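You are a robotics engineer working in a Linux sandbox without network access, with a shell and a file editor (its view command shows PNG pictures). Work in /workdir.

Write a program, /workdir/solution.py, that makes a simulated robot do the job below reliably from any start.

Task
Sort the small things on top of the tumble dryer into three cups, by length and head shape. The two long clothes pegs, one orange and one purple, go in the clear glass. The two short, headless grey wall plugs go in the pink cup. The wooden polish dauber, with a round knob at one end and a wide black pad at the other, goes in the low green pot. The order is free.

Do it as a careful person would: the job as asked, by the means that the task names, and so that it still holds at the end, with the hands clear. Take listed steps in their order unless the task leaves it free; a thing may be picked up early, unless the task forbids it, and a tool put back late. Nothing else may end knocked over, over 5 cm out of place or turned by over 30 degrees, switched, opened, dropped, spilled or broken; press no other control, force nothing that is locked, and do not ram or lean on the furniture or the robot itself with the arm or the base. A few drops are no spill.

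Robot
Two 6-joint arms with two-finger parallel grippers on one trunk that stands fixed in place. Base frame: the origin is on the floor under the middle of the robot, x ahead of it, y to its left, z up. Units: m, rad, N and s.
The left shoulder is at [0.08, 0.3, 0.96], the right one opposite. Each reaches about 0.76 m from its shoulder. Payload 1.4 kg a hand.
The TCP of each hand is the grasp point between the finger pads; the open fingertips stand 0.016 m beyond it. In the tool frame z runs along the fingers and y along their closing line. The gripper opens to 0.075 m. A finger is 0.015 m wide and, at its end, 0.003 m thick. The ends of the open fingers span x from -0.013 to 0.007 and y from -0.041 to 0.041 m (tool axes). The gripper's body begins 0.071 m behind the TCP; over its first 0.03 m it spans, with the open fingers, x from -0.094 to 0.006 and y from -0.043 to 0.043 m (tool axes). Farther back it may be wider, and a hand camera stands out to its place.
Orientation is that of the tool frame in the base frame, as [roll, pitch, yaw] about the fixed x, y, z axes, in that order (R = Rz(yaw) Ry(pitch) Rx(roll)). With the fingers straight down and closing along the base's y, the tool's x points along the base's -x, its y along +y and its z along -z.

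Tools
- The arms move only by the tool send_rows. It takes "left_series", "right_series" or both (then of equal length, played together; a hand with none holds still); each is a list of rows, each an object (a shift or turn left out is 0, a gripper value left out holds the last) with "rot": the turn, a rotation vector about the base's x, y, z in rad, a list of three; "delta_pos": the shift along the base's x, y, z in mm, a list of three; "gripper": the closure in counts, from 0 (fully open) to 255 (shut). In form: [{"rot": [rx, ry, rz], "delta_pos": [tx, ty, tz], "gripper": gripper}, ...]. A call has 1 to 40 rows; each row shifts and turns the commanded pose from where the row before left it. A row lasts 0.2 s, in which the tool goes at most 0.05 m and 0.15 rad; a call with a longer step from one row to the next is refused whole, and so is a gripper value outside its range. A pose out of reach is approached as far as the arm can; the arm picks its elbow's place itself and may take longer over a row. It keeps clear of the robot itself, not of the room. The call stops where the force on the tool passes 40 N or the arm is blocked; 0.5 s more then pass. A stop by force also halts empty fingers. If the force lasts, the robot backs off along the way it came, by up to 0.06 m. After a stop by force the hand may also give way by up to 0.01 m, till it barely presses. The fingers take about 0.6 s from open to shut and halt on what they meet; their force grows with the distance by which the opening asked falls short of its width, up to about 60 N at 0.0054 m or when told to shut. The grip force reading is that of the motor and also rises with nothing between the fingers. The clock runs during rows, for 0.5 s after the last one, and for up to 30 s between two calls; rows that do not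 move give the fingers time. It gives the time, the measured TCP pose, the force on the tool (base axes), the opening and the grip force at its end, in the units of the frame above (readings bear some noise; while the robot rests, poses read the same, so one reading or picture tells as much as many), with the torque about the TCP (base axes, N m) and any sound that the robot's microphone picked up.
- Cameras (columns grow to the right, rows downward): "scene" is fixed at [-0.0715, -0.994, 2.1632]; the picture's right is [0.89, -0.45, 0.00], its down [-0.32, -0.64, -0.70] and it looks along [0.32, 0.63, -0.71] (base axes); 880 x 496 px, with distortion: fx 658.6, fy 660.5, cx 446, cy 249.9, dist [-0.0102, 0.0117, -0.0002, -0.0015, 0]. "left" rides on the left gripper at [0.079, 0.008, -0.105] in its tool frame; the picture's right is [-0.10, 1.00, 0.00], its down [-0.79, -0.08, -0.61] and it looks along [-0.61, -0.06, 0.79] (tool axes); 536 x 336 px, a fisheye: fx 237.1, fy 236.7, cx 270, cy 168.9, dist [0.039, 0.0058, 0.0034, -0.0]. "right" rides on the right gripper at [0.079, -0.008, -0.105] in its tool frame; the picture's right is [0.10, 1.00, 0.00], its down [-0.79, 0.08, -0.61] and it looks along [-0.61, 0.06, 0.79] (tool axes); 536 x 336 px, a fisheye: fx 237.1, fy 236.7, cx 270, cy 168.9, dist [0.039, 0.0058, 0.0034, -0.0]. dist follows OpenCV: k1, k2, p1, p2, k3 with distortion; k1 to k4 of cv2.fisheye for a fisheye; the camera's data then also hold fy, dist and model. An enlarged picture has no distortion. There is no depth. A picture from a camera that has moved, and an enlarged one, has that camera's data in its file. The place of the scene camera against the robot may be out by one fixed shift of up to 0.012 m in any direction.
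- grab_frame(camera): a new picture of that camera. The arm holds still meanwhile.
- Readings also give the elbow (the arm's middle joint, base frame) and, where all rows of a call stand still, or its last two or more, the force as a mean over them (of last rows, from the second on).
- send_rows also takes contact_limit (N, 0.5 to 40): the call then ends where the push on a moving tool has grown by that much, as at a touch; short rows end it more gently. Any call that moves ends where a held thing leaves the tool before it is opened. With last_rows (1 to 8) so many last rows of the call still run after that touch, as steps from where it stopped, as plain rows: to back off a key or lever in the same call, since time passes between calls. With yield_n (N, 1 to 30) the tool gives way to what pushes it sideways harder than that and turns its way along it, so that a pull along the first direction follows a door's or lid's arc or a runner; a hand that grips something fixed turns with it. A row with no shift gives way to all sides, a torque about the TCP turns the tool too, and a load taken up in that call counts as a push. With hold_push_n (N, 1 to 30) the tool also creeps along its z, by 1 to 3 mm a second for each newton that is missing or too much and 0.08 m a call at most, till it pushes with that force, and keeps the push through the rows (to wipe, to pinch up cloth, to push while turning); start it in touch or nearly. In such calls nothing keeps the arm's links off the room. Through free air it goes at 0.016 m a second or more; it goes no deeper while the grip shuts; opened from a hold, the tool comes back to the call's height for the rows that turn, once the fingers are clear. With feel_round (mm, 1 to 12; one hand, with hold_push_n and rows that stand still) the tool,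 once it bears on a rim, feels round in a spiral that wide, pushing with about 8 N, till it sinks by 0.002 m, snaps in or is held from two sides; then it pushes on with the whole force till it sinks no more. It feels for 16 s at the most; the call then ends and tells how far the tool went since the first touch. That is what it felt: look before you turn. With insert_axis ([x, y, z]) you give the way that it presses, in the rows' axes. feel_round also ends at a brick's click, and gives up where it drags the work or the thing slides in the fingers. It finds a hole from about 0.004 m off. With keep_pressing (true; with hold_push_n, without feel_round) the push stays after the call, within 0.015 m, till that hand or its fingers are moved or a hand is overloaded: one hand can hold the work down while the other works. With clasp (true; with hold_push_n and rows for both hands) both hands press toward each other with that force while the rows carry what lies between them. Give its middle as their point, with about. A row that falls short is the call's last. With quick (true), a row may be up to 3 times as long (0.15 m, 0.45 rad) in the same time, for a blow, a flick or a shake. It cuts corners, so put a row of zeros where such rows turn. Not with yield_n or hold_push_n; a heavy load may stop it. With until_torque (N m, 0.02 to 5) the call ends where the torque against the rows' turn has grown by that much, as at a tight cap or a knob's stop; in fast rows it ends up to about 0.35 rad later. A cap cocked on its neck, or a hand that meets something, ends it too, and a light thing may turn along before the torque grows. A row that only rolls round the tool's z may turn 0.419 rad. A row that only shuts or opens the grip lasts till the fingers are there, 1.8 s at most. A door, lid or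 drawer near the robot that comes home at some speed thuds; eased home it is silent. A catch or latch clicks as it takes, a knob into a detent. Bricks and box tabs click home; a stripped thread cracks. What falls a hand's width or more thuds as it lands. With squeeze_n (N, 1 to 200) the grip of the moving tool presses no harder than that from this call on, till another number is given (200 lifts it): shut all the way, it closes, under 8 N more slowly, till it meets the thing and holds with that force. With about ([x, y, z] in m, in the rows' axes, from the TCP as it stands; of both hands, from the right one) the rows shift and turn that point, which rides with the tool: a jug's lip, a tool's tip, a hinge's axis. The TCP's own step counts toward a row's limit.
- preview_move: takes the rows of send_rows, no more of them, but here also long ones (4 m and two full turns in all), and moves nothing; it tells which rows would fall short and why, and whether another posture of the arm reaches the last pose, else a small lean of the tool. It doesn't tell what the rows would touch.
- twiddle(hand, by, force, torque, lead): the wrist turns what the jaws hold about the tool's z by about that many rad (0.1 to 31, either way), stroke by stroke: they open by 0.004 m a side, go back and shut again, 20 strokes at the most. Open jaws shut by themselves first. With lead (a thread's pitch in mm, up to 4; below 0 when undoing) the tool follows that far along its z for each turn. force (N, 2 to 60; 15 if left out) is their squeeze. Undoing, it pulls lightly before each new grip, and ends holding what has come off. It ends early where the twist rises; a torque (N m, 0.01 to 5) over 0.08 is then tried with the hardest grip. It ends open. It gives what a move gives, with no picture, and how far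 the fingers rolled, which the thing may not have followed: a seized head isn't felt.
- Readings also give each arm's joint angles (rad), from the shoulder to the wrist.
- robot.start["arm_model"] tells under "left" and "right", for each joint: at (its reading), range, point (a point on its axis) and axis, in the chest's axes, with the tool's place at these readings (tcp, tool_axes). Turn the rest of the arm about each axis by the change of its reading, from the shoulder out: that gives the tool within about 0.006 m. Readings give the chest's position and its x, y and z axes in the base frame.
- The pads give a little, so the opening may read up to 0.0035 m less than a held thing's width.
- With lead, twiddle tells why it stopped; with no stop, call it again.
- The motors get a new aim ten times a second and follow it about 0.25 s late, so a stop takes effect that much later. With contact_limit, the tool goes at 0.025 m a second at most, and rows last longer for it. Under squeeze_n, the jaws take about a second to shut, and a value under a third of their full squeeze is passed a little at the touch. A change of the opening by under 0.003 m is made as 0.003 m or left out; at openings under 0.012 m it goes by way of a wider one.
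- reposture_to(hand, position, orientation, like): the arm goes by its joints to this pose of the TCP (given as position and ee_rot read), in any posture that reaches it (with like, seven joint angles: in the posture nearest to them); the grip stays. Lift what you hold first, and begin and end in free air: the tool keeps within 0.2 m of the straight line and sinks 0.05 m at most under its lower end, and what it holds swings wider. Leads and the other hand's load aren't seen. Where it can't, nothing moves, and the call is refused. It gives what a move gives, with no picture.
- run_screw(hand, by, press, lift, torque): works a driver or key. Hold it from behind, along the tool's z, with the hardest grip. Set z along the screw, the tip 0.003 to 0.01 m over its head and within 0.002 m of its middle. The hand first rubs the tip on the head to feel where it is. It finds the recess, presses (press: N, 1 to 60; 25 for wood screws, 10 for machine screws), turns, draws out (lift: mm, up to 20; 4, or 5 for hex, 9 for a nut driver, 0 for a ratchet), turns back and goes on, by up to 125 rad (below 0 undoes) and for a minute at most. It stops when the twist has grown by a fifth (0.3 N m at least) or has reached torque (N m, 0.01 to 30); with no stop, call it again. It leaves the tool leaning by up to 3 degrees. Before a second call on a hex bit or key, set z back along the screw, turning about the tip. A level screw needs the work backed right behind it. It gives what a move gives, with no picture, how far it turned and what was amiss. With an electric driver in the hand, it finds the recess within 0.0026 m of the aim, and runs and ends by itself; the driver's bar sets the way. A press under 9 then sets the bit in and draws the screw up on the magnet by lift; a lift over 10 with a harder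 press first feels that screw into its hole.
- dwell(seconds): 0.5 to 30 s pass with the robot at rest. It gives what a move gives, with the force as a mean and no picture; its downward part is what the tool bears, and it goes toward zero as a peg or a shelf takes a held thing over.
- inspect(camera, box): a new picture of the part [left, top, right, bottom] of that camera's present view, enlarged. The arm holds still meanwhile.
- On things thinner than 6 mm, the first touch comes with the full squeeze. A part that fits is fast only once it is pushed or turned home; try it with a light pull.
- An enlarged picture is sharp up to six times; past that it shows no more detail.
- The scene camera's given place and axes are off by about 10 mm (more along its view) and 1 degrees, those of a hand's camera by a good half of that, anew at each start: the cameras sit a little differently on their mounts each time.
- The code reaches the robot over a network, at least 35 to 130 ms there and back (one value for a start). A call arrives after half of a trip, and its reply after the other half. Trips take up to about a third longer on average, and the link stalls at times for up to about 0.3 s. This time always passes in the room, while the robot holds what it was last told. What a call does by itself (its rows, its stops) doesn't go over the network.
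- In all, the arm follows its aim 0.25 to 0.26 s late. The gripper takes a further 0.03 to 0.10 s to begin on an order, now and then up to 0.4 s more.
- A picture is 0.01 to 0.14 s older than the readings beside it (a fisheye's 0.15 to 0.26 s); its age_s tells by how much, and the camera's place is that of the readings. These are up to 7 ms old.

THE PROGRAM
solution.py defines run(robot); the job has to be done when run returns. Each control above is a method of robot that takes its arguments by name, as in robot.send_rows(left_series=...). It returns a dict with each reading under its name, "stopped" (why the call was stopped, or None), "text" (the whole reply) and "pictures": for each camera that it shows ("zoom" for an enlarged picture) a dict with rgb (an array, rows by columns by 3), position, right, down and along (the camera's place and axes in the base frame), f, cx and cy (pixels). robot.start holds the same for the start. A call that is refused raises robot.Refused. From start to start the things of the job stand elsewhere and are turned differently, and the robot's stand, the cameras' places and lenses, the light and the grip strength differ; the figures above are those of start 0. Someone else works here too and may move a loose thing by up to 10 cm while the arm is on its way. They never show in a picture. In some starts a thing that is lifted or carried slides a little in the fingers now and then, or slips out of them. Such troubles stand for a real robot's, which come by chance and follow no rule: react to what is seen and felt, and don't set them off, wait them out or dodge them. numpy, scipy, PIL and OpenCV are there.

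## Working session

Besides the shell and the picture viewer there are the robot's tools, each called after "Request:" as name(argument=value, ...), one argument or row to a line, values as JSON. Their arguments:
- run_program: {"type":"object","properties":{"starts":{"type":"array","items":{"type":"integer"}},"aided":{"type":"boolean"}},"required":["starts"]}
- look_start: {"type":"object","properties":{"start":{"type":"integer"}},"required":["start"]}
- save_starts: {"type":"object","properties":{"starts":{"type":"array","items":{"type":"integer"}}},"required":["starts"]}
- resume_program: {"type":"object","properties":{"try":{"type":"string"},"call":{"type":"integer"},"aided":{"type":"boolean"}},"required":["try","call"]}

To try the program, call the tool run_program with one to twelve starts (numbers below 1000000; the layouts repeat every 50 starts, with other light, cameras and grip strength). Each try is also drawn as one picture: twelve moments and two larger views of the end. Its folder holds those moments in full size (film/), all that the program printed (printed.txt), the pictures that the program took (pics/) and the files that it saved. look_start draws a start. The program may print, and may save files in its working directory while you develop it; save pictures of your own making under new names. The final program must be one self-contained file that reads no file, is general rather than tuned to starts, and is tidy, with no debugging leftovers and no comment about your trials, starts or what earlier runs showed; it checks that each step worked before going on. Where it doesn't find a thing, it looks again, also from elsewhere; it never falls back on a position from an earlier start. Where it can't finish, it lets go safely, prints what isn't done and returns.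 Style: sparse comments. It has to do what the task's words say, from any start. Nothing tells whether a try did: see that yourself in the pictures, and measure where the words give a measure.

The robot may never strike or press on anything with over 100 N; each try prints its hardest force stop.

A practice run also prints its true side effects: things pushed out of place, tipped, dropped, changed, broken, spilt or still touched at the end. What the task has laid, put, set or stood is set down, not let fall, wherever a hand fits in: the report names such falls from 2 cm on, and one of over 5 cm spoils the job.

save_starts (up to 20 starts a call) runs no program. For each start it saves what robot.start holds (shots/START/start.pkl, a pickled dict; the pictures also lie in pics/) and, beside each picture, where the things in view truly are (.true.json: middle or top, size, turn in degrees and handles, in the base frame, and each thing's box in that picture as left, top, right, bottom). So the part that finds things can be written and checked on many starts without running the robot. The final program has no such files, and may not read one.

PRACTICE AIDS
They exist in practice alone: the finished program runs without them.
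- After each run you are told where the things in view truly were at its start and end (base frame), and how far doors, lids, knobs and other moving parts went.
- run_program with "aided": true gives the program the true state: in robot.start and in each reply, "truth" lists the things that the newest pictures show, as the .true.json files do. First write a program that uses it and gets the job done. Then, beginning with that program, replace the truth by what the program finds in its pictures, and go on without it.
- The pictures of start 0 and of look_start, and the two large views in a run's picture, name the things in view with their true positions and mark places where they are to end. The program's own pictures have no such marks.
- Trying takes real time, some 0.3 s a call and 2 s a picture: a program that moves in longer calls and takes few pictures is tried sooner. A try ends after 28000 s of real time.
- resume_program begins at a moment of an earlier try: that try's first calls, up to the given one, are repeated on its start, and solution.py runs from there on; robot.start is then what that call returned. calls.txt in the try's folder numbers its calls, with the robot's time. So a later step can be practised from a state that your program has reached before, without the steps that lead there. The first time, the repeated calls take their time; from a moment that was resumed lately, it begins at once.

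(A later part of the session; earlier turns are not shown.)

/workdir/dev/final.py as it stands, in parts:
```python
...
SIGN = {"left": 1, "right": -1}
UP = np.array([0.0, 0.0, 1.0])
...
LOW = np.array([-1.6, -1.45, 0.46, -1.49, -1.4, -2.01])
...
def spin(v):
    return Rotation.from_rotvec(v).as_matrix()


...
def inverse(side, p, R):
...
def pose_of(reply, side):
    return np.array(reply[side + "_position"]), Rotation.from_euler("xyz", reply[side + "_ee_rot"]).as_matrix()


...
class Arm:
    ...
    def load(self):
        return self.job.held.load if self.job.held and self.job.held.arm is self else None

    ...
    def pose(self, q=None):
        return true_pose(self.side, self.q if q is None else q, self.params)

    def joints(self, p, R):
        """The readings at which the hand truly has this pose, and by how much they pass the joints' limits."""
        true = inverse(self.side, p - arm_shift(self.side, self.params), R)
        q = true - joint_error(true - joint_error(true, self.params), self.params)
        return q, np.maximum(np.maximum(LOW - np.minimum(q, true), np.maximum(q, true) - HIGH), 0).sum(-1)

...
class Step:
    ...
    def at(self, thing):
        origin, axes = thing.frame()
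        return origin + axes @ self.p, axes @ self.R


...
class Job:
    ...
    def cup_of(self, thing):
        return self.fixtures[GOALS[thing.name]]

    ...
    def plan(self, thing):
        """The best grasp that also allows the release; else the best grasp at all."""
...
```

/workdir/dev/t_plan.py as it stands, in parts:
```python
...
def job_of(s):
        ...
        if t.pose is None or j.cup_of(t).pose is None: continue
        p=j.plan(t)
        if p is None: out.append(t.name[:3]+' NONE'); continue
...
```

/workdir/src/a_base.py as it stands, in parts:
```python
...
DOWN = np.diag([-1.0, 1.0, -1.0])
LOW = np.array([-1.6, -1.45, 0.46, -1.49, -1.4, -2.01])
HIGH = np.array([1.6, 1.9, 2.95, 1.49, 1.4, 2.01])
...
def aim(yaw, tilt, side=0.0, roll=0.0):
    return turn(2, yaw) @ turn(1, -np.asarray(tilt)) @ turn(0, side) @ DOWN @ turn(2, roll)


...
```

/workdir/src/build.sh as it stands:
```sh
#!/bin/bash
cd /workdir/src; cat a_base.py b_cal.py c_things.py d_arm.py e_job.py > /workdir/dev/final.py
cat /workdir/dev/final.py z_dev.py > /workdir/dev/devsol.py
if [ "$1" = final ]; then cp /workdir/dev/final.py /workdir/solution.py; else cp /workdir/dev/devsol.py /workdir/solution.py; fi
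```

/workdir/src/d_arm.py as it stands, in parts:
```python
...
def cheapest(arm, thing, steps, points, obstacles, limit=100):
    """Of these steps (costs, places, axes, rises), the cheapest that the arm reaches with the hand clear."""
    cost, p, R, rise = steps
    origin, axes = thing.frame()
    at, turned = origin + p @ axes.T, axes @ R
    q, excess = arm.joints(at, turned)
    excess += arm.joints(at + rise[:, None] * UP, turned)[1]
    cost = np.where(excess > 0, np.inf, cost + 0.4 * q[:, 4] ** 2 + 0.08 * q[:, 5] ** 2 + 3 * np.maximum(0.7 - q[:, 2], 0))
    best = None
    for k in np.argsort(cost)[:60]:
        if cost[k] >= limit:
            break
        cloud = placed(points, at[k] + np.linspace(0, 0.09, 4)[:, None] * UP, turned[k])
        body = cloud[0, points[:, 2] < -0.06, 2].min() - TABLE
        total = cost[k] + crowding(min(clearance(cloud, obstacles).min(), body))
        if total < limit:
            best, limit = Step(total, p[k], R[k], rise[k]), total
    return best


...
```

```bash
cd /workdir/dev; cat > t10.py <<'EOF'
"""Settling and tracking against the elbow angle."""
import pickle,glob,numpy as np
from final import *
np.set_printoptions(precision=1,suppress=True,linewidth=200)
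rows=[]
for f in sorted(glob.glob('/workdir/runs/00[78]_*/calls.pkl')):
    st,calls=pickle.load(open(f,'rb')); cmd={s:pose_of(st,s) for s in SIGN}; prev={s:pose_of(st,s) for s in SIGN}
    for i,(n,k,o) in enumerate(calls):
        if n!='send_rows': continue
        s='left' if 'left_series' in k else 'right'; p,R=cmd[s]
        for r in k[s+'_series']: p=p+np.array(r.get('delta_pos',[0,0,0]))/1000; R=spin(r.get('rot',[0,0,0]))@R
        m=pose_of(o,s); qc=inverse(s,p,R); qm=inverse(s,*m)
        nxt=calls[i+1] if i+1<len(calls) else None; drift=np.nan
        if nxt and (nxt[0]=='send_rows' and (s+'_series' not in nxt[1] or 'gripper' in nxt[1][s+'_series'][0] and nxt[1][s+'_series'][0]['gripper']<250)): drift=np.linalg.norm(pose_of(nxt[2],s)[0]-m[0])*1000
        rows.append((np.degrees(qc[2]),np.degrees(qm[2]),np.linalg.norm(p-m[0])*1000,drift,np.linalg.norm(o[s+'_force']),bool(o['stopped']),np.degrees(qc[3]-qm[3])))
        cmd[s]=m if o['stopped'] else (p,R)
A=np.array(rows)
for a,b in zip([0,24,28,32,36,40,45,50,60,80],[24,28,32,36,40,45,50,60,80,180]):
    x=A[(A[:,0]>=a)&(A[:,0]<b)]
    if len(x): print(a,b,len(x),'meas elbow',np.percentile(x[:,1],[0,50,100]),'lag mm',np.percentile(x[:,2],[50,90,100]),'drift',np.nanpercentile(x[:,3],[50,90,100]) if np.isfinite(x[:,3]).any() else '','F',np.percentile(x[:,4],[50,100]),'stops',x[:,5].sum(),'wrist lag',np.abs(x[:,6]).max().round(1))
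EOF
python t10.py
```

```text
0 24 34 meas elbow [13.8 25.7 40.3] lag mm [ 9.  44.6 94.5] drift [1.3 1.3 1.3] F [ 7.3 17.7] stops 1.0 wrist lag 15.6
24 28 131 meas elbow [20.1 27.4 31.8] lag mm [ 5.6 25.1 91.9] drift [ 2.7  6.  11.3] F [ 6.4 40.9] stops 4.0 wrist lag 11.9
28 32 130 meas elbow [22.9 30.1 38.8] lag mm [ 9.6 27.7 58.1] drift [ 5.7 12.9 29.9] F [ 8.4 16.8] stops 2.0 wrist lag 7.3
32 36 73 meas elbow [25.2 33.8 45.1] lag mm [ 8.5 28.  36.3] drift [ 4.  16.8 24.3] F [ 7.5 14.3] stops 1.0 wrist lag 8.2
36 40 96 meas elbow [32.  38.7 44. ] lag mm [ 6.6 14.4 28.8] drift [1.1 3.3 3.4] F [ 7.8 18.4] stops 0.0 wrist lag 6.3
40 45 168 meas elbow [28.  42.3 50.9] lag mm [ 8.1 24.1 29.7] drift [ 1.1  3.7 11.9] F [ 6.3 17.2] stops 0.0 wrist lag 10.0
45 50 142 meas elbow [37.1 47.1 50.9] lag mm [ 8.8 21.4 29.4] drift [0.8 3.9 7.1] F [ 6.8 15.7] stops 0.0 wrist lag 8.1
50 60 275 meas elbow [41.9 54.3 63.9] lag mm [ 7.8 22.3 32.4] drift [1.2 2.4 3.6] F [ 4.6 14.7] stops 0.0 wrist lag 9.3
60 80 622 meas elbow [52.4 69.3 81.4] lag mm [ 5.4 18.4 29.6] drift [0.8 5.1 8.3] F [ 5.2 14.5] stops 0.0 wrist lag 8.8
80 180 733 meas elbow [ 74.   88.  135.7] lag mm [ 5.6 19.1 27.3] drift [0.2 0.6 7.6] F [ 3.5 10.7] stops 0.0 wrist lag 8.3
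```

```bash
cd /workdir/dev; cat > t11.py <<'EOF'
import pickle,glob,numpy as np
from final import *
np.set_printoptions(precision=1,suppress=True,linewidth=200)
for f in sorted(glob.glob('/workdir/runs/00[78]_*/calls.pkl')):
    st,calls=pickle.load(open(f,'rb')); last=st
    for i,(n,k,o) in enumerate(calls[:260]):
        if n!='send_rows': continue
        s='left' if 'left_series' in k else 'right'; m=pose_of(o,s); qm=inverse(s,*m); q0=inverse(s,*pose_of(last,s)); last=o
        nxt=next((c for c in calls[i+1:] if c[0]=='send_rows'),None)
        if nxt and (s+'_series' not in nxt[1] or 'gripper' in nxt[1][s+'_series'][0] and nxt[1][s+'_series'][0]['gripper']<250):
            d=np.linalg.norm(pose_of(nxt[2],s)[0]-m[0])*1000
            if d>3.5 and qm[2]>.6: print(f.split('/')[3],i+1,s[0],len(k[s+'_series']),'drift %.0f'%d,'q',np.degrees(qm),'dq',np.degrees(qm-q0).round(),'then',np.degrees(inverse(s,*pose_of(nxt[2],s))-qm),'w%.0f'%(o[s+'_width']*1000),s+'_series' in nxt[1])
EOF
python t11.py | cut -c1-200 | head -40
```

```text
007_start0 92 r 2 drift 5 q [ 5.6 32.3 77.3 36.2 -0.2  2.3] dq [-0.  0.  0. -0.  0. -0.] then [ 0.  -0.1  0.9 -0.2 -0.1  0.1] w11 True
008_start15 46 l 6 drift 12 q [-23.9  63.3  43.7  -2.9   1.2  -4.8] dq [ 0. -0.  0. -0.  0.  0.] then [-0.1 -0.  -0.   2.9  0.2 -0.1] w25 True
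008_start15 87 r 4 drift 8 q [ 5.8 40.6 68.2 28.   0.2  1.1] dq [0. 0. 1. 0. 0. 0.] then [-0.1  0.3 -0.   1.5  0.1 -0. ] w11 True
008_start21 168 l 4 drift 4 q [-13.1  41.3  68.7  42.2   0.3   3. ] dq [ 0.  0.  1. -2. -0. -0.] then [ 0.   0.1  0.8 -0.9 -0.1  0.1] w7 True
008_start22 99 r 4 drift 4 q [ 1.4 50.3 58.9 19.5  0.2 -1.8] dq [-0. -1.  3. -2.  0. -0.] then [ 0.  -0.1  0.7 -0.4  0.   0.1] w11 True
008_start22 112 l 1 drift 7 q [-36.2  57.7  48.2  35.5   4.8  -5.1] dq [-0. -0.  0. -1. -0.  0.] then [ 0.4  0.1 -0.2  0.5  0.7  0.3] w0 True
008_start30 89 r 3 drift 5 q [ 7.1 45.4 73.2 -4.5 -0.5  1.9] dq [ 0.  0.  0.  1. -0. -0.] then [-0.   0.1  0.   0.9 -0.2  0. ] w11 True
008_start31 140 r 7 drift 7 q [36.  44.7 69.  39.7 -4.   8.5] dq [ 0.  2.  4. -6. -0. -0.] then [-0.5 -0.1  0.2 -0.2 -0.8 -0.3] w11 True
```

```bash
cd /workdir/dev; export OMP_NUM_THREADS=1 OPENBLAS_NUM_THREADS=1; sed -i 's/-1.45, 0.46, -1.49/-1.45, 0.72, -1.49/' ../src/a_base.py; sed -i 's/3 \* np.maximum(0.7 - q\[:, 2\], 0))/3 * np.maximum(0.95 - q[:, 2], 0))/' ../src/d_arm.py; ../src/build.sh; sed -i 's/        p=j.plan(t)/        try: p=j.plan(t)\n        except Trouble: p=None/' t_plan.py; (python t_plan.py 0 20 > /tmp/a.txt & python t_plan.py 20 40 > /tmp/b.txt; wait); cat /tmp/a.txt /tmp/b.txt
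```

```text
0 1s dau r  28 1.6>31 0.8 f 0 | ora r  -26 2.1>34 1.1 f 1 | pur rH -26 1.8>31 1.2 f 7 | plu l   9 0.1>34 2.1 f16 | plu l  -9 0.2>24 1.2 f 9
1 1s dau l  34 1.7>34 0.7 f 0 | ora r  -9 1.2>62 2.7 f15 | pur r  -9 1.0>62 2.3 f15 | plu l  -26 1.0>31 1.4 f 5 | plu l  -17 0.3>31 1.1 f 7
2 1s dau r  48 1.8>52 0.8 f 0 | ora r  -9 0.2>48 1.8 f11 | pur r  -9 0.2>48 1.4 f11 | plu l  -26 1.1>41 1.8 f 9 | plu l  -9 0.1>38 1.3 f11
3 1s dau r  48 1.9>52 0.8 f 0 | ora rH -17 1.7>38 2.0 f12 | pur r  -17 0.9>41 1.1 f 6 | plu l  -17 0.6>52 2.4 f16 | plu l  -9 0.2>48 1.7 f15
4 1s dau l  69 2.2 RELAY | ora r  26 1.4>76 4.3 f33 | pur r  -9 0.5>48 1.4 f11 | plu l  17 0.9>38 2.4 f18 | plu l  17 0.3>38 2.0 f18
5 1s dau r  34 1.7>34 0.7 f 0 | ora r  -9 2.5>48 1.8 f11 | pur rH  9 1.3>62 3.0 f28 | plu l  -0 0.1>31 1.9 f13 | plu l   9 0.1>34 1.7 f16
6 1s dau l  48 1.8>58 1.3 f 0 | ora r  26 1.6>76 4.3 f33 | pur r  -9 0.4>52 1.5 f11 | plu l   9 0.2>34 2.1 f16
7 1s dau l  55 2.0>55 0.8 f 0 | ora r  26 0.5>76 4.3 f33 | pur r  -0 0.6>52 2.0 f16 | plu l  -17 0.4>34 1.6 f 8 | plu l   9 0.2>34 1.7 f16
8 1s dau l  48 1.8>52 0.8 f 0 | ora r  -26 2.1>41 1.4 f 2 | pur r  -0 0.7>52 2.0 f16 | plu l   9 0.2>34 2.1 f16 | plu l  -17 0.6>28 1.0 f 6
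9 1s dau l  14 1.3>21 0.9 f 0 | ora r   9 0.3>58 3.0 f21 | pur r   9 0.3>58 2.6 f21 | plu l  17 0.3>34 2.4 f18 | plu l  -17 0.4>28 1.0 f 6
10 1s dau l  48 1.8 RELAY | ora r  -9 0.5>62 2.7 f15 | pur r  -0 0.4>62 2.3 f18 | plu l  17 0.5>62 3.3 f31 | plu l  17 0.3>62 2.8 f31
12 1s dau r  48 1.8>52 0.8 f 0 | ora r  -17 1.7>38 1.3 f 0 | pur r   9 0.2>58 2.6 f21 | plu l  -17 0.6>24 1.4 f 6 | plu l  -9 0.8>24 1.2 f 9
13 1s dau l  55 2.0>62 1.2 f 0 | ora r  -17 0.5>48 1.7 f 7 | pur l  -9 0.9>58 2.0 f13 | plu l  -17 1.7>24 1.4 f 6 | plu l  -17 0.3>28 1.0 f 6
14 1s dau l  55 2.0>55 0.8 f 0 | ora r   9 0.2>65 3.1 f22 | pur rH  9 1.3>65 3.2 f29 | plu l  -17 0.4>34 1.6 f 8 | plu l  -17 0.4>34 1.2 f 8
15 1s dau l  62 2.1>76 5.3 f 0 | ora r  -0 0.3>52 2.4 f16 | pur r  -17 0.6>45 1.1 f 6 | plu l  17 0.4>62 3.4 f31 | plu l  17 0.4>62 3.0 f31
16 1s dau l  34 1.7>38 0.8 f 0 | ora r  17 0.5>65 3.6 f27 | pur r  -9 0.7>48 1.4 f11 | plu l  -17 0.4>28 1.4 f 6 | plu l  -17 0.3>28 1.0 f 6
17 1s dau r  55 2.0>62 1.2 f 0 | ora r  -17 1.9>45 1.5 f 6 | pur rH -17 1.6>45 1.7 f13 | plu l  -17 0.4>28 1.4 f 6 | plu l  -17 0.6>28 1.0 f 6
18 1s dau r  62 2.1>65 1.3 f 0 | ora r  -26 3.4>41 1.4 f 2 | pur rH -9 1.2>45 2.0 f17 | plu l  17 0.3>45 2.4 f20 | plu l  -9 0.3>48 1.7 f15
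19 1s dau l  41 1.8>45 0.8 f 0 | ora l  -0 0.3>65 3.0 f19 | pur r  -9 1.5>48 1.4 f11 | plu l  -9 0.2>24 1.6 f 9 | plu l  17 0.3>34 1.9 f18
20 1s dau l  41 1.8>45 0.8 f 0 | ora l  -9 0.9>58 2.5 f13 | pur l  -9 0.5>58 2.0 f13 | plu l  -17 0.4>24 1.4 f 6 | plu l  26 0.5>38 2.3 f21
21 1s dau l  62 2.1>62 1.1 f 0 | ora r   9 3.3>58 3.0 f21 | pur r  17 0.3>65 3.2 f27 | plu l  -9 0.1>28 1.6 f 9 | plu l  -17 0.6>28 1.0 f 6
22 1s dau r  62 2.1>69 1.5 f 0 | ora rH -9 2.1>52 2.5 f18 | pur r  -9 0.4>52 1.5 f11 | plu l  43 1.0>52 3.4 f29 | plu l  26 0.4>52 2.5 f27
23 1s dau l  48 1.8>48 0.7 f 0 | ora r  -17 1.1>38 1.3 f 0 | pur l  -9 0.7>58 2.0 f13 | plu l  -9 0.3>41 1.9 f13 | plu l  -9 0.2>41 1.5 f13
24 1s dau r  41 1.8>45 0.8 f 0 | ora r  -17 0.5>41 1.5 f 6 | pur r  -17 0.7>41 1.1 f 6 | plu l  -9 0.2>31 1.6 f10 | plu l   9 0.2>34 1.7 f16
25 1s dau l  41 1.8>45 0.8 f 0 | ora rH -17 2.2>38 2.0 f12 | pur r  -17 0.8>41 1.1 f 6 | plu l  -0 0.1>31 1.9 f13 | plu l  26 2.3>38 2.3 f21
26 1s dau l  48 1.8>48 0.7 f 0 | ora r   9 0.6>58 3.0 f21 | pur r  26 0.5>76 3.8 f33 | plu l  -17 0.4>24 1.4 f 6 | plu l  -17 0.3>28 1.0 f 6
27 1s dau l  41 1.8>45 0.8 f 0 | ora r  -0 0.3>52 2.4 f16 | pur r  -17 0.7>52 1.5 f 8 | plu l  -9 0.2>41 1.9 f13 | plu l  -9 0.3>41 1.5 f13
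28 1s dau l  62 2.1>65 1.3 f 0 | ora r  -17 0.7>38 1.3 f 0 | pur rH -0 1.2>52 2.5 f23 | plu l  -0 0.1>31 1.9 f13 | plu l  17 2.0>34 1.9 f18
29 1s dau r  48 1.8>52 0.8 f 0 | ora r   9 0.3>58 3.0 f21 | pur r  -17 0.4>41 1.1 f 6 | plu l  -17 0.4>34 1.6 f 8 | plu l  -17 0.6>34 1.2 f 8
30 1s dau l  62 2.1 RELAY | ora r  -0 0.4>62 2.7 f18 | pur r  17 0.9>65 3.2 f27 | plu l  17 0.2 RELAY | plu l  43 1.0 RELAY
31 1s dau l  62 2.1>72 2.5 f 0 | ora rH 17 1.3>65 4.0 f34 | pur rH 26 1.5>72 4.1 f38 | plu l  -26 0.8>38 1.7 f 8 | plu l  -0 0.1>38 1.5 f14
32 1s dau l  41 1.8>45 0.8 f 0 | ora rH -17 1.7>41 2.1 f12 | pur r  -26 0.9>41 1.2 f 6 | plu l  -17 0.4>28 1.4 f 6 | plu l   9 0.2>34 1.7 f16
33 1s dau r  55 2.0>55 0.9 f 0 | ora rH -26 1.9>31 1.7 f 7 | pur rH -26 1.9>31 1.2 f 7 | plu l  17 0.3>52 2.6 f22 | plu l  -17 1.3>55 2.3 f18
34 1s dau r  55 2.0>69 2.0 f 0 | ora r  -17 1.1>38 1.3 f 0 | pur r  -17 0.9>41 1.1 f 6 | plu l  -17 0.4>28 1.4 f 6 | plu l  26 0.6>38 2.3 f21
35 1s dau l  34 1.7>34 0.7 f 0 | ora r  -26 1.7>34 1.1 f 1 | pur r  -0 0.8>52 2.0 f16 | plu l  -0 0.2>31 1.9 f13 | plu l  -17 0.3>28 1.0 f 6
36 1s dau r  48 1.8>55 1.0 f 0 | ora r   9 0.2>58 3.0 f21 | pur rH -26 1.7>34 1.3 f 8 | plu l  -9 0.1>28 1.6 f 9 | plu l  -17 0.5>28 1.0 f 6
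37 1s dau r  48 1.8>55 1.0 f 0 | ora r  -17 0.5>38 1.3 f 0 | pur l  -9 1.0>62 2.3 f15 | plu l   9 0.2>34 2.1 f16 | plu l  -0 0.1>31 1.5 f13
38 1s dau r  48 1.8>55 1.2 f 0 | ora r  -0 0.7>52 2.4 f16 | pur rH -26 1.8>31 1.2 f 7 | plu l  -17 0.6>34 1.6 f 8 | plu l  -9 0.4>34 1.3 f10
39 1s dau l  55 2.0>52 0.8 f 0 | ora r  -9 2.1>48 1.8 f11 | pur rH -26 1.9>31 1.2 f 7 | plu l  -17 0.5>31 1.5 f 7 | plu l  17 0.3>34 1.9 f18
```

```bash
cd /workdir/dev; cat > t12.py <<'EOF'
import pickle,sys,numpy as np
from final import *
np.set_printoptions(precision=1,suppress=True,linewidth=220)
run,side,a,b=sys.argv[1],sys.argv[2],int(sys.argv[3]),int(sys.argv[4])
st,calls=pickle.load(open(f'/workdir/runs/{run}/calls.pkl','rb')); p,R=pose_of(st,side)
for i,(n,k,o) in enumerate(calls):
    if n!='send_rows' or side+'_series' not in k: continue
    lo=9
    for r in k[side+'_series']: p=p+np.array(r.get('delta_pos',[0,0,0]))/1000; R=spin(r.get('rot',[0,0,0]))@R; lo=min(lo,inverse(side,p,R)[2])
    m=pose_of(o,side)
    if a<=i+1<=b: print(i+1,len(k[side+'_series']),'%.1f'%o['clock'],'min %.0f'%np.degrees(lo),'cmd',np.degrees(inverse(side,p,R))[1:4],'meas',np.degrees(inverse(side,*m))[1:4],'lag',(p-m[0])*1000,'tilt %.1f'%np.degrees(inverse(side,*m)[1:4].sum()-inverse(side,p,R)[1:4].sum()),'|',o['text'].split('\n')[0][:110] if len(sys.argv)>5 else '')
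    if o['stopped']: p,R=m
EOF
python t12.py 008_start15 left 229 241 1; python t12.py 008_start15 left 26 50; python - <<'EOF'
import pickle
st,calls=pickle.load(open('/workdir/runs/008_start15/calls.pkl','rb'))
print(calls[239][2]['text'][:1500])
EOF
```

```text
231 18 435.2 min 46 cmd [42.9 46.4 77.2] meas [41.9 41.9 80.4] lag [  3.2   2.  -26.7] tilt -2.4 | clock: 435.2
232 1 436.2 min 46 cmd [42.9 46.4 77.2] meas [42.  41.7 80.5] lag [  2.7   1.6 -26.7] tilt -2.3 | clock: 436.2
234 9 438.7 min 42 cmd [55.  45.9 75.5] meas [53.1 44.5 77.4] lag [  1.9   1.6 -20.8] tilt -1.4 | clock: 438.7
236 6 440.6 min 33 cmd [64.3 33.2 80.3] meas [59.6 36.  79.4] lag [  1.4   2.9 -26.1] tilt -2.8 | clock: 440.6
237 5 442.2 min 36 cmd [62.1 40.3 74.3] meas [59.  40.5 75.4] lag [  1.4   1.9 -24.5] tilt -1.8 | clock: 442.2
238 1 444.8 min 40 cmd [62.1 40.3 74.3] meas [58.5 41.3 74.6] lag [  0.7   2.9 -24.9] tilt -2.4 | clock: 444.8
239 1 445.8 min 40 cmd [62.1 40.3 74.3] meas [58.7 40.8 74.9] lag [  0.6   3.  -25.7] tilt -2.4 | clock: 445.8
240 4 447.1 min 27 cmd [65.9 26.6 84.9] meas [62.  26.7 76.1] lag [-29.7  29.6 -31.6] tilt -12.6 | clock: 447.1
241 8 449.3 min 30 cmd [48.4 35.1 73.5] meas [48.6 29.8 76.1] lag [ -0.9   2.5 -22.8] tilt -2.5 | clock: 449.3
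28 16 72.8 min 92 cmd [17.6 97.8 -1.4] meas [17.2 97.3 -1. ] lag [-0.7 -1.  -6.4] tilt -0.5 | 
29 1 73.9 min 98 cmd [17.6 97.8 -1.4] meas [17.2 97.3 -1. ] lag [-0.5 -0.5 -6.3] tilt -0.5 | 
31 6 76.0 min 99 cmd [ 20.9 106.9 -13.8] meas [ 20.1 106.8 -13.4] lag [ 0.7  0.2 -6.6] tilt -0.5 | 
33 2 77.2 min 106 cmd [ 22.5 105.6 -15.3] meas [ 21.8 106.3 -14.8] lag [ 3.4 -2.1 -0.1] tilt 0.4 | 
34 7 79.2 min 106 cmd [ 24.6 109.2 -20. ] meas [ 24.  108.8 -19.6] lag [-1.1 -0.6 -7.2] tilt -0.6 | 
35 1 82.4 min 109 cmd [ 24.6 109.2 -20. ] meas [ 24.1 109.1 -19.8] lag [-0.5 -0.8 -5.1] tilt -0.5 | 
36 8 84.5 min 105 cmd [ 20.4 104.6 -12.8] meas [ 21.2 105.4 -12.8] lag [ 2.2 -2.1 13.1] tilt 1.6 | 
37 6 86.8 min 88 cmd [16.  88.2  8.4] meas [17.1 88.7  8.2] lag [-2.  -1.1 13. ] tilt 1.3 | 
38 8 89.1 min 26 cmd [62.2 26.4 11.1] meas [58.3 31.4  7.9] lag [  3.1  -4.5 -18.6] tilt -2.0 | 
40 7 91.3 min 25 cmd [65.2 29.7 10.8] meas [66.6 28.7 12.5] lag [ 0.4 -2.1 15.9] tilt 2.1 | 
42 2 92.5 min 32 cmd [63.4 32.4  8.8] meas [65.  31.4 10.2] lag [-0.2 -0.8 16.3] tilt 1.9 | 
43 2 93.5 min 33 cmd [63.  32.9  8.7] meas [64.1 32.7  9.6] lag [ 0.4 -0.8 16.2] tilt 1.9 | 
44 5 95.1 min 36 cmd [62.7 41.7  0.8] meas [63.6 41.5  0.3] lag [-1.3 -0.   8. ] tilt 0.3 | 
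45 4 96.5 min 43 cmd [62.9 43.9 -1. ] meas [63.3 43.4 -2.8] lag [-4.   1.3 -4.9] tilt -1.8 | 
46 6 98.4 min 44 cmd [64.1 44.1  0.6] meas [63.3 43.7 -2.9] lag [ -7.5   2.2 -25.7] tilt -4.6 | 
47 1 99.4 min 44 cmd [64.1 44.1  0.6] meas [63.3 43.7 -0. ] lag [ -2.2   1.1 -15.1] tilt -1.8 | 
48 6 101.2 min 31 cmd [64.9 30.9 11.9] meas [64.3 29.9 12.1] lag [ -0.6  -0.3 -14.7] tilt -1.4 | 
49 6 103.2 min 28 cmd [59.9 29.7 10.7] meas [60.5 30.1 10.9] lag [-0.9 -0.6 11.9] tilt 1.3 | 
50 22 108.2 min 32 cmd [-3.5 92.  69.3] meas [-2.6 90.9 69.3] lag [-1.8 -5.2 -1. ] tilt -0.2 | 
clock: 447.1
left_position: [0.4568, -0.0397, 0.9069]
left_ee_rot: [3.021, 0.237, 1.934]
left_force: [-11.3, 10.2, -5.4]
left_ft_torque: [-0.77, -0.91, 0.06]
left_width: 0.0339
left_grasp_force: 0.1
left_joint angles: [0.745, 1.086, 0.0, 0.459, 1.33, 1.574, -0.449]
left_elbow: [0.246, 0.128, 1.0829]
right_position: [0.2802, -0.5049, 1.0518]
right_ee_rot: [3.14, 0.398, 2.387]
right_force: [0.2, 0.1, -1.6]
right_ft_torque: [0.0, -0.05, -0.05]
right_width: 0.0
right_grasp_force: 5.5
right_joint angles: [-0.75, -0.058, 0.0, 1.6, 1.201, 1.573, 0.005]
right_elbow: [0.0638, -0.303, 1.224]
left joints allow a turn about the tool's z of: [1.571, -0.175]
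chest position: [0.0001, -0.0, 0.96]
chest axes: [[1.0, 0.0, 0.0], [0.0, 1.0, 0.0], [0.0, 0.0, 1.0]]
stops so far: 3, the hardest at 40 N
```

```bash
cd /workdir/dev; export OMP_NUM_THREADS=1 OPENBLAS_NUM_THREADS=1; cat > t13.py <<'EOF'
from t_plan import *
import final as F
st=pickle.load(open('/workdir/shots/0/start.pkl','rb')); print([j['range'] for j in st['arm_model']['left']['joints']] if 'joints' in st['arm_model']['left'] else st['arm_model']['left'])
for s in (4,10,30,15,31,22):
  j=job_of(s); print(s,[(n,(j.fixtures[n].pose[:2]*1000).round(),'%.0f'%(1000*min(np.linalg.norm(j.fixtures[n].pose[:2]-[.06,y]) for y in(.3,-.3)))) for n in ('glass','pink cup','green pot')],'dauber',(j.items[0].pose[:2]*1000).round())
  for low in (.66,.6,.54,.47):
    F.LOW[2]=low; out=[]
    for t in (j.items[0],j.items[3]):
        p=j.plan(t); r=p.release
        if r is None: out.append('RELAY'); continue
        P,R=r.at(j.cup_of(t)); G=p.grasp.at(t)
        out.append('%s %s %2.0f>%2.0f cost %.1f elbow grasp %.0f rel %.0f risen %.0f'%(t.name[:3],p.arm.side[0],np.degrees(p.tilt),np.degrees(np.arccos(-r.R[2,2])),r.cost,*np.degrees([p.arm.joints(*G)[0][2],p.arm.joints(P,R)[0][2],p.arm.joints(P+r.rise*UP,R)[0][2]])))
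    print('   ',low,' | '.join(out))
EOF
python t13.py
```

```text
{'at': [-0.00052, 0.46478, 0.0, 1.62682, 1.04685, 1.57638, -0.00471], 'range': [[-2.58309, 3.01942], [-1.53589, 2.05949], [0.0, 0.0], [0.03491, 3.05433], [-1.53589, 1.53589], [0.03491, 3.10669], [-2.05949, 2.05949]], 'point': [[0.06, 0.3, -0.0409], [0.08, 0.3, 0.0], [0.08, 0.3, 0.0], [0.1983, 0.3, 0.236], [0.4407, 0.3002, 0.1661], [0.4804, 0.3002, 0.0922], [0.441, 0.3004, 0.0568]], 'axis': [[0.0, 0.0, -1.0], [-0.0005, 1.0, 0.0], [0.0, 0.0, 0.0], [-0.0005, 1.0, 0.0], [-0.0005, 1.0, 0.0], [1.0, 0.0005, 0.003], [-0.003, -0.0056, 1.0]], 'slides': [False, False, False, False, False, False, False], 'tcp': [0.3974, 0.3013, -0.0743], 'tool_axes': [[-1.0, 0.0042, -0.003], [0.0042, 1.0, 0.0056], [0.003, 0.0056, -1.0]]}
4 [('glass', array([617., -77.]), '600'), ('pink cup', array([622., 163.]), '578'), ('green pot', array([802., 177.]), '752')] dauber [701.  13.]
    0.66 RELAY | plu l 17>38 cost 2.4 elbow grasp 60 rel 60 risen 48
    0.6 dau l 62>76 cost 5.5 elbow grasp 44 rel 46 risen 38 | plu l 17>38 cost 2.4 elbow grasp 60 rel 60 risen 48
    0.54 dau l 62>76 cost 5.5 elbow grasp 44 rel 46 risen 38 | plu l 17>38 cost 2.4 elbow grasp 60 rel 60 risen 48
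    0.47 dau l 62>76 cost 5.5 elbow grasp 44 rel 46 risen 38 | plu l 17>38 cost 2.4 elbow grasp 60 rel 60 risen 48
10 [('glass', array([659., -41.]), '653'), ('pink cup', array([744., 254.]), '686'), ('green pot', array([768.,  27.]), '759')] dauber [651.  78.]
    0.66 RELAY | plu l 17>62 cost 3.3 elbow grasp 52 rel 53 risen 46
    0.6 RELAY | plu l 17>62 cost 3.3 elbow grasp 52 rel 53 risen 46
    0.54 dau l 62>76 cost 5.8 elbow grasp 81 rel 41 risen 31 | plu l 17>62 cost 3.3 elbow grasp 52 rel 53 risen 46
    0.47 dau l 62>76 cost 5.8 elbow grasp 81 rel 41 risen 31 | plu l 17>62 cost 3.3 elbow grasp 52 rel 53 risen 46
30 [('glass', array([ 711., -214.]), '657'), ('pink cup', array([767., 117.]), '730'), ('green pot', array([768., -48.]), '752')] dauber [685.  22.]
    0.66 RELAY | RELAY
    0.6 dau r 62>76 cost 5.4 elbow grasp 43 rel 47 risen 40 | RELAY
    0.54 dau r 62>76 cost 5.4 elbow grasp 43 rel 47 risen 40 | plu l 43>69 cost 6.9 elbow grasp 104 rel 39 risen 32
    0.47 dau r 62>76 cost 5.4 elbow grasp 43 rel 47 risen 40 | plu l 43>69 cost 6.9 elbow grasp 104 rel 39 risen 32
15 [('glass', array([ 628., -240.]), '571'), ('pink cup', array([746., 219.]), '691'), ('green pot', array([748.,   4.]), '749')] dauber [582.  98.]
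    0.66 dau l 62>76 cost 5.3 elbow grasp 105 rel 49 risen 42 | plu l 17>62 cost 3.4 elbow grasp 74 rel 50 risen 42
    0.6 dau l 55>72 cost 3.5 elbow grasp 97 rel 45 risen 36 | plu l 17>62 cost 3.4 elbow grasp 74 rel 50 risen 42
    0.54 dau l 55>72 cost 3.5 elbow grasp 97 rel 45 risen 36 | plu l 17>62 cost 3.4 elbow grasp 74 rel 50 risen 42
    0.47 dau l 55>72 cost 3.5 elbow grasp 97 rel 45 risen 36 | plu l 17>62 cost 3.4 elbow grasp 74 rel 50 risen 42
31 [('glass', array([ 638., -155.]), '596'), ('pink cup', array([633., 252.]), '575'), ('green pot', array([776., 158.]), '730')] dauber [704. 127.]
    0.66 dau l 55>69 cost 2.2 elbow grasp 51 rel 49 risen 40 | plu l -26>38 cost 1.7 elbow grasp 74 rel 61 risen 46
    0.6 dau l 55>69 cost 2.2 elbow grasp 51 rel 49 risen 40 | plu l -26>34 cost 1.5 elbow grasp 74 rel 55 risen 35
    0.54 dau l 62>69 cost 2.0 elbow grasp 66 rel 44 risen 33 | plu l -26>34 cost 1.5 elbow grasp 74 rel 55 risen 35
    0.47 dau l 62>69 cost 2.0 elbow grasp 66 rel 44 risen 33 | plu l -26>34 cost 1.5 elbow grasp 74 rel 55 risen 35
22 [('glass', array([ 672., -282.]), '612'), ('pink cup', array([675., 102.]), '646'), ('green pot', array([ 749., -107.]), '716')] dauber [ 630. -118.]
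    0.66 dau r 62>69 cost 1.5 elbow grasp 93 rel 54 risen 47 | plu l 34>52 cost 3.1 elbow grasp 48 rel 55 risen 46
    0.6 dau r 62>69 cost 1.5 elbow grasp 93 rel 54 risen 47 | plu l 34>52 cost 3.1 elbow grasp 48 rel 55 risen 46
    0.54 dau r 62>69 cost 1.5 elbow grasp 93 rel 54 risen 47 | plu l 34>52 cost 3.1 elbow grasp 48 rel 55 risen 46
    0.47 dau r 62>69 cost 1.5 elbow grasp 93 rel 54 risen 47 | plu l 34>52 cost 3.1 elbow grasp 48 rel 55 risen 46
```

```bash
cd /workdir; cat src/a_base.py > /tmp/x.py; cat >> /tmp/x.py <<'EOF'

def run(robot):
    np.set_printoptions(precision=1, suppress=True, linewidth=200)
    out = open('log.txt', 'w')
    st = {'p': pose_of(robot.start, 'left')}
    def go(p, R, step, label):
        p0, R0 = st['p']; w = Rotation.from_matrix(R @ R0.T).as_rotvec()
        n = int(max(np.linalg.norm(p - p0) / step, np.linalg.norm(w) / .1)) + 1
        o = robot.send_rows(left_series=[{'delta_pos': ((p - p0) / n * 1000).tolist(), 'rot': (w / n).tolist()}] * n + [{}])
        st['p'] = p, R; qc = inverse('left', p, R); s = '%s cmd %s' % (label, np.degrees(qc[1:4]))
        for k in range(3):
            m = pose_of(o, 'left'); s += ' | %s %s' % (np.degrees(inverse('left', *m) - qc)[1:4], ((m[0] - p) * 1000)[[0, 2]].round())
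            if o['stopped']: s += ' STOP'; st['p'] = m
            if k < 2: o = robot.dwell(seconds=1.0)
        print(s, 'F', o['left_force'], file=out, flush=True)
    def at(tilt, z, elbow):
        R = aim(0, np.radians(tilt)); xs = np.arange(.45, .85, .0002)
        q = inverse('left', np.c_[xs, xs * 0 + .3, xs * 0 + z], np.tile(R, (len(xs), 1, 1)))
        return np.array([xs[np.abs(q[:, 2] - np.radians(elbow)).argmin()], .3, z]), R
    p, R = st['p']; go(p + [0, 0, .15], R, .03, 'up')
    go(*at(70, 1.06, 60), .03, 'out')
    for tilt, z in ((70, 1.06), (12, 1.03)):
        go(*at(tilt, z, 55), .03, 'tilt %d' % tilt)
        for e in (42, 36, 33, 30, 27):
            p, R = at(tilt, z, e)
            go(p, R, .012, 'e%d' % e)
            go(p - .045 * UP, R, .012, '  down')
            go(p, R, .012, '  up  ')
        go(*at(tilt, z, 55), .012, 'back')
EOF
cp /tmp/x.py solution.py
```

```text
(no output)
```

Request:
run_program(
  starts=[0],
  aided=true,
)

```text
start 0: the program ran to its end; ended at 165 s after 108 calls; force stops 0; side effects: none; picture: runs/009_start0/film.png
truly, at the start (base frame, m): grey wall plug middle [0.467, 0.1, 0.854], turned 72.0 degrees; dose cup top [0.508, 0.264, 0.854], turned 109.0 degrees; grey wall plug middle [0.472, 0.189, 0.854], turned -162.0 degrees; orange clothes peg middle [0.382, -0.096, 0.855], turned 64.0 degrees; tooth glass top [0.566, -0.249, 0.862], turned 65.0 degrees; purple clothes peg middle [0.442, -0.167, 0.855], turned 126.0 degrees; polish dauber middle [0.448, 0.001, 0.892], turned -142.0 degrees; travel pot top [0.543, -0.06, 0.854], turned 62.0 degrees; pink dosing cup middle [0.508, 0.264, 0.88], turned 109.0 degrees; tumble dryer start button middle [0.344, -0.245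, 0.76], slid to -0.0 (shut 0.0, open 0.002); purple clothes peg jaw middle [0.451, -0.163, 0.855], turned to -0.0 degrees (shut 0.0, open 20.0); tumble dryer water tank middle [0.418, 0.198, 0.768], slid to 0.0 (shut 0.0, open 0.2); tooth glass middle [0.566, -0.249, 0.896], turned 65.0 degrees; orange clothes peg jaw middle [0.39, -0.101, 0.855], turned to -0.0 degrees (shut 0.0, open 20.0); tumble dryer power button middle [0.344, -0.14, 0.76], slid to -0.0 (shut 0.0, open 0.002); green travel pot middle [0.543, -0.06, 0.868], turned 62.0 degrees
truly, at the end (base frame, m): grey wall plug middle [0.467, 0.1, 0.854], turned 72.0 degrees; dose cup top [0.508, 0.264, 0.854], turned 109.0 degrees; grey wall plug middle [0.472, 0.189, 0.854], turned -162.0 degrees; orange clothes peg middle [0.382, -0.096, 0.855], turned 64.0 degrees; tooth glass top [0.566, -0.249, 0.862], turned 65.0 degrees; purple clothes peg middle [0.442, -0.167, 0.855], turned 126.0 degrees; polish dauber middle [0.448, 0.001, 0.892], turned -142.0 degrees; travel pot top [0.543, -0.06, 0.854], turned 62.0 degrees; pink dosing cup middle [0.508, 0.264, 0.88], turned 109.0 degrees; tumble dryer start button middle [0.344, -0.245, 0.76], slid to -0.0 (shut 0.0, open 0.002); purple clothes peg jaw middle [0.451, -0.163, 0.855], turned to -0.0 degrees (shut 0.0, open 20.0); tooth glass middle [0.566, -0.249, 0.896], turned 65.0 degrees; orange clothes peg jaw middle [0.39, -0.101, 0.855], turned to -0.0 degrees (shut 0.0, open 20.0); tumble dryer power button middle [0.344, -0.14, 0.76], slid to -0.0 (shut 0.0, open 0.002); tumble dryer water tank middle [0.418, 0.198, 0.768], slid to 0.0 (shut 0.0, open 0.2); green travel pot middle [0.543, -0.06, 0.868], turned 62.0 degrees
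truly, parts that move: tumble dryer start button slides from 0 (shut) to 2 (open) mm: -0 at the start, -0 to -0 on the way, -0 at the end; purple clothes peg jaw turns from 0 (shut) to 20 (open) degrees: -0 at the start, -0 to -0 on the way, -0 at the end; tumble dryer water tank slides from 0 (shut) to 200 (open) mm: 0 at the start, 0 to 0 on the way, 0 at the end; orange clothes peg jaw turns from 0 (shut) to 20 (open) degrees: -0 at the start, -0 to -0 on the way, -0 at the end; tumble dryer power button slides from 0 (shut) to 2 (open) mm: -0 at the start, -0 to -0 on the way, -0 at the end
```

```bash
cd /workdir; cat runs/009_start0/log.txt
```

```text
up cmd [27.4 57.4 95. ] | [-2.4  9.9 -7.1] [ -3. -27.] | [-2.5 10.  -7.2] [ -3. -26.] | [-2.5  9.9 -7.2] [ -3. -26.] F [-3.7, -0.2, -3.0]
out cmd [39.4 60.  10.6] | [-1.2  7.1 -5.5] [ -5. -24.] | [-1.2  7.  -5.4] [ -4. -24.] | [-1.2  7.  -5.4] [ -4. -24.] F [-4.7, 0.0, -1.9]
tilt 70 cmd [42.3 55.  12.6] | [-1.5  7.3 -6.6] [ -2. -18.] | [-1.5  7.2 -6.6] [ -2. -18.] | [-1.5  7.2 -6.5] [ -2. -18.] F [-7.7, 0.1, -0.9]
e42 cmd [49.7 42.1 18.2] | [-2.8  9.3 -7.2] [ -3. -16.] | [-2.8  9.3 -7.2] [ -3. -16.] | [-2.8  9.2 -7.2] [ -3. -16.] F [-8.4, 1.2, -1.0]
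  down cmd [47.9 55.6  6.5] | [-0.8  4.9 -7.5] [ 4. -3.] | [-0.8  4.9 -7.6] [ 4. -3.] | [-0.8  5.  -7.6] [ 4. -3.] F [5.5, 0.6, 1.9]
  up   cmd [49.7 42.1 18.2] | [-2.6  9.7 -7.9] [ -2. -18.] | [-2.6  9.7 -7.9] [ -2. -18.] | [-2.6  9.6 -7.9] [ -1. -18.] F [-7.8, 0.6, -2.0]
e36 cmd [53.  36.1 21. ] | [-3.5 11.3 -8.7] [ -2. -18.] | [-3.5 11.3 -8.6] [ -2. -18.] | [-3.5 11.2 -8.6] [ -2. -18.] F [-8.6, -0.1, -2.1]
  down cmd [50.1 51.6  8.3] | [-0.3  4.5 -7.1] [ 5. -7.] | [-0.4  4.6 -7.1] [ 5. -7.] | [-0.4  4.6 -7.1] [ 5. -7.] F [5.7, 0.9, 1.9]
  up   cmd [53.  36.1 21. ] | [-3.3 10.4 -8.1] [ -1. -16.] | [-3.4 10.7 -8.3] [ -1. -16.] | [-3.3 10.6 -8.3] [ -1. -16.] F [-8.4, 0.0, -2.5]
e33 cmd [54.6 33.  22.4] | [-3.6 11.4 -8.6] [ -1. -18.] | [-3.6 11.4 -8.6] [ -1. -18.] | [-3.5 11.3 -8.6] [ -1. -17.] F [-8.4, -0.1, -1.7]
  down cmd [51.1 49.8  9.1] | [-0.4  6.2 -7.5] [  3. -17.] | [-0.4  6.1 -7.4] [  3. -17.] | [-0.4  6.1 -7.4] [  3. -17.] F [4.5, 0.9, 1.0]
  up   cmd [54.6 33.  22.4] | [-4.1 12.4 -9.3] [ -2. -16.] | [-4.  12.2 -9.1] [ -2. -16.] | [-4.  12.2 -9.1] [ -2. -16.] F [-4.3, -0.3, -1.7]
e30 cmd [56.1 30.1 23.8] | [-4.4 13.3 -9.7] [ -1. -18.] | [-4.4 13.2 -9.6] [ -1. -18.] | [-4.4 13.2 -9.6] [ -1. -18.] F [-8.5, 0.3, -2.1]
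  down cmd [52.  48.3  9.8] | [-0.6  6.7 -7.1] [  1. -20.] | [-0.6  6.7 -7.2] [  1. -20.] | [-0.7  6.8 -7.2] [  1. -20.] F [3.0, 0.3, 1.7]
  up   cmd [56.1 30.1 23.8] | [-4.7 13.7 -9.8] [ -2. -18.] | [-4.7 13.7 -9.8] [ -2. -17.] | [-4.7 13.7 -9.8] [ -2. -17.] F [-8.3, 0.8, -2.1]
e27 cmd [57.7 27.  25.3] | [ -5.4  15.2 -10.5] [ -2. -18.] | [ -5.4  15.1 -10.5] [ -2. -18.] | [ -5.4  15.1 -10.5] [ -2. -18.] F [-7.4, -0.2, -1.7]
  down cmd [52.7 46.9 10.4] | [-0.6  6.1 -7.2] [  2. -17.] | [-0.6  6.2 -7.2] [  2. -17.] | [-0.6  6.2 -7.2] [  2. -17.] F [3.6, 0.3, 1.0]
  up   cmd [57.7 27.  25.3] | [ -5.8  15.8 -11. ] [ -3. -17.] | [ -5.8  15.7 -10.9] [ -3. -17.] | [ -5.8  15.7 -10.9] [ -3. -17.] F [-9.1, -0.1, -1.8]
back cmd [42.3 55.  12.6] | [ 0.2  6.3 -5.7] [  1. -32.] | [ 0.2  6.3 -5.7] [  0. -33.] | [ 0.2  6.3 -5.7] [  0. -33.] F [7.0, 0.4, 0.7]
tilt 12 cmd [29.3 55.  83.7] | [-1.6  9.2 -7.8] [  3. -29.] | [-1.6  9.3 -7.8] [  3. -29.] | [-1.6  9.3 -7.8] [  3. -29.] F [4.1, 0.2, 1.7]
e42 cmd [37.4 41.9 88.7] | [-4.4 12.7 -9.2] [  0. -23.] | [-4.4 12.7 -9.2] [  0. -23.] | [-4.3 12.6 -9.2] [  0. -23.] F [-5.6, -0.3, -3.0]
  down cmd [32.5 60.6 74.9] | [-0.6  7.2 -6.3] [  0. -27.] | [-0.6  7.2 -6.3] [ -0. -27.] | [-0.6  7.2 -6.3] [ -0. -27.] F [6.1, 0.9, 2.0]
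  up   cmd [37.4 41.9 88.7] | [-4.7 12.9 -9.2] [ -1. -21.] | [-4.7 12.8 -9.2] [ -1. -21.] | [-4.7 12.8 -9.2] [ -1. -21.] F [-4.9, 0.2, -3.0]
e36 cmd [40.7 36.1 91.2] | [ -5.7  15.2 -10.4] [ -1. -23.] | [ -5.6  15.1 -10.4] [ -1. -23.] | [ -5.6  15.1 -10.4] [ -1. -22.] F [-6.4, 0.4, -3.5]
  down cmd [34.7 57.  76.2] | [-1.1  8.1 -6.8] [ -0. -28.] | [-1.1  8.2 -6.9] [ -0. -28.] | [-1.1  8.2 -6.9] [ -0. -28.] F [5.3, -0.6, 1.6]
  up   cmd [40.7 36.1 91.2] | [ -6.1  15.8 -10.5] [ -3. -22.] | [ -6.1  15.8 -10.5] [ -3. -22.] | [ -6.1  15.8 -10.5] [ -3. -22.] F [-5.3, 0.3, -2.5]
e33 cmd [42.5 33.  92.6] | [ -6.5  16.7 -11.1] [ -1. -22.] | [ -6.5  16.6 -11.1] [ -1. -22.] | [ -6.5  16.6 -11.1] [ -1. -22.] F [-5.4, -0.4, -3.8]
  down cmd [35.7 55.4 76.8] | [-1.2  8.5 -7. ] [ -1. -28.] | [-1.1  8.4 -6.9] [ -1. -29.] | [-1.1  8.4 -6.9] [ -1. -29.] F [5.7, -1.0, 1.9]
  up   cmd [42.5 33.  92.6] | [ -6.3  16.4 -10.9] [ -1. -22.] | [ -6.5  16.6 -11.1] [ -1. -22.] | [ -6.5  16.5 -11.1] [ -1. -22.] F [-6.3, -0.5, -2.9]
e30 cmd [44.1 30.  93.9] | [ -6.7  17.1 -11.3] [ -0. -22.] | [ -6.9  17.4 -11.6] [ -0. -22.] | [ -6.8  17.4 -11.6] [ -0. -22.] F [-6.0, -0.3, -3.5]
  down cmd [36.6 54.  77.4] | [-1.1  8.3 -6.8] [ -0. -28.] | [-1.1  8.3 -6.8] [ -0. -28.] | [-1.1  8.2 -6.8] [ -0. -28.] F [5.5, -0.1, 1.1]
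  up   cmd [44.1 30.  93.9] | [ -6.7  17.2 -11.4] [ -0. -22.] | [ -6.7  17.2 -11.4] [ -0. -22.] | [ -6.7  17.2 -11.4] [ -0. -22.] F [-6.0, -0.2, -3.4]
e27 cmd [45.7 27.  95.3] | [ -7.8  19.2 -12.4] [ -1. -21.] | [ -7.8  19.2 -12.4] [ -1. -21.] | [ -7.7  19.1 -12.4] [ -1. -21.] F [-5.7, -1.1, -2.6]
  down cmd [37.3 52.8 77.9] | [-1.3  9.  -7.4] [ -0. -30.] | [-1.3  9.  -7.4] [ -0. -30.] | [-1.3  9.  -7.4] [ -0. -30.] F [6.0, -0.1, 1.2]
  up   cmd [45.7 27.  95.3] | [ -7.8  19.5 -12.6] [ -1. -23.] | [ -7.8  19.5 -12.6] [ -1. -23.] | [ -7.7  19.4 -12.6] [ -1. -23.] F [-6.8, 0.3, -2.9]
back cmd [29.3 55.  83.7] | [-1.9  9.6 -7.3] [ -0. -28.] | [-1.9  9.6 -7.3] [ -0. -28.] | [-1.9  9.6 -7.3] [ -0. -28.] F [3.8, 0.1, 1.0]
```

```bash
cd /workdir; sed -i "s/p, R = st\['p'\]; go(p + \[0, 0, .15\], R, .03, 'up')/p, R = st['p']; go(p + [0.02, 0, .1], aim(0, .3), .03, 'up')/; s/((70, 1.06), (12, 1.03))/((70, 1.06), (25, 1.02))/; s/for e in (42, 36, 33, 30, 27)/for e in (42, 36, 33, 30, 28)/" solution.py; grep -c "aim(0, .3)" solution.py
```

```text
1
```

Request:
run_program(
  starts=[0],
  aided=true,
)

```text
start 0: the program ran to its end; ended at 164 s after 108 calls; force stops 0; side effects: none; picture: runs/010_start0/film.png
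truly, at the start (base frame, m): grey wall plug middle [0.467, 0.1, 0.854], turned 72.0 degrees; dose cup top [0.508, 0.264, 0.854], turned 109.0 degrees; grey wall plug middle [0.472, 0.189, 0.854], turned -162.0 degrees; orange clothes peg middle [0.382, -0.096, 0.855], turned 64.0 degrees; tooth glass top [0.566, -0.249, 0.862], turned 65.0 degrees; purple clothes peg middle [0.442, -0.167, 0.855], turned 126.0 degrees; polish dauber middle [0.448, 0.001, 0.892], turned -142.0 degrees; travel pot top [0.543, -0.06, 0.854], turned 62.0 degrees; pink dosing cup middle [0.508, 0.264, 0.88], turned 109.0 degrees; tumble dryer start button middle [0.344, -0.245, 0.76], slid to -0.0 (shut 0.0, open 0.002); purple clothes peg jaw middle [0.451, -0.163, 0.855], turned to -0.0 degrees (shut 0.0, open 20.0); tumble dryer water tank middle [0.418, 0.198, 0.768], slid to 0.0 (shut 0.0, open 0.2); tooth glass middle [0.566, -0.249, 0.896], turned 65.0 degrees; orange clothes peg jaw middle [0.39, -0.101, 0.855], turned to -0.0 degrees (shut 0.0, open 20.0); tumble dryer power button middle [0.344, -0.14, 0.76], slid to -0.0 (shut 0.0, open 0.002); green travel pot middle [0.543, -0.06, 0.868], turned 62.0 degrees
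truly, at the end (base frame, m): grey wall plug middle [0.467, 0.1, 0.854], turned 72.0 degrees; dose cup top [0.508, 0.264, 0.854], turned 109.0 degrees; grey wall plug middle [0.472, 0.189, 0.854], turned -162.0 degrees; orange clothes peg middle [0.382, -0.096, 0.855], turned 64.0 degrees; tooth glass top [0.566, -0.249, 0.862], turned 65.0 degrees; purple clothes peg middle [0.442, -0.167, 0.855], turned 126.0 degrees; polish dauber middle [0.448, 0.001, 0.892], turned -142.0 degrees; travel pot top [0.543, -0.06, 0.854], turned 62.0 degrees; pink dosing cup middle [0.508, 0.264, 0.88], turned 109.0 degrees; tumble dryer start button middle [0.344, -0.245, 0.76], slid to -0.0 (shut 0.0, open 0.002); purple clothes peg jaw middle [0.451, -0.163, 0.855], turned to -0.0 degrees (shut 0.0, open 20.0); tooth glass middle [0.566, -0.249, 0.896], turned 65.0 degrees; orange clothes peg jaw middle [0.39, -0.101, 0.855], turned to -0.0 degrees (shut 0.0, open 20.0); tumble dryer power button middle [0.344, -0.14, 0.76], slid to -0.0 (shut 0.0, open 0.002); laundry liquid jug middle [0.758, 0.198, 0.985], turned -102.0 degrees; green travel pot middle [0.543, -0.06, 0.868], turned 62.0 degrees
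truly, parts that move: tumble dryer start button slides from 0 (shut) to 2 (open) mm: -0 at the start, -0 to -0 on the way, -0 at the end; purple clothes peg jaw turns from 0 (shut) to 20 (open) degrees: -0 at the start, -0 to -0 on the way, -0 at the end; tumble dryer water tank slides from 0 (shut) to 200 (open) mm: 0 at the start, 0 to 0 on the way, 0 at the end; orange clothes peg jaw turns from 0 (shut) to 20 (open) degrees: -0 at the start, -0 to -0 on the way, -0 at the end; tumble dryer power button slides from 0 (shut) to 2 (open) mm: -0 at the start, -0 to -0 on the way, -0 at the end
```

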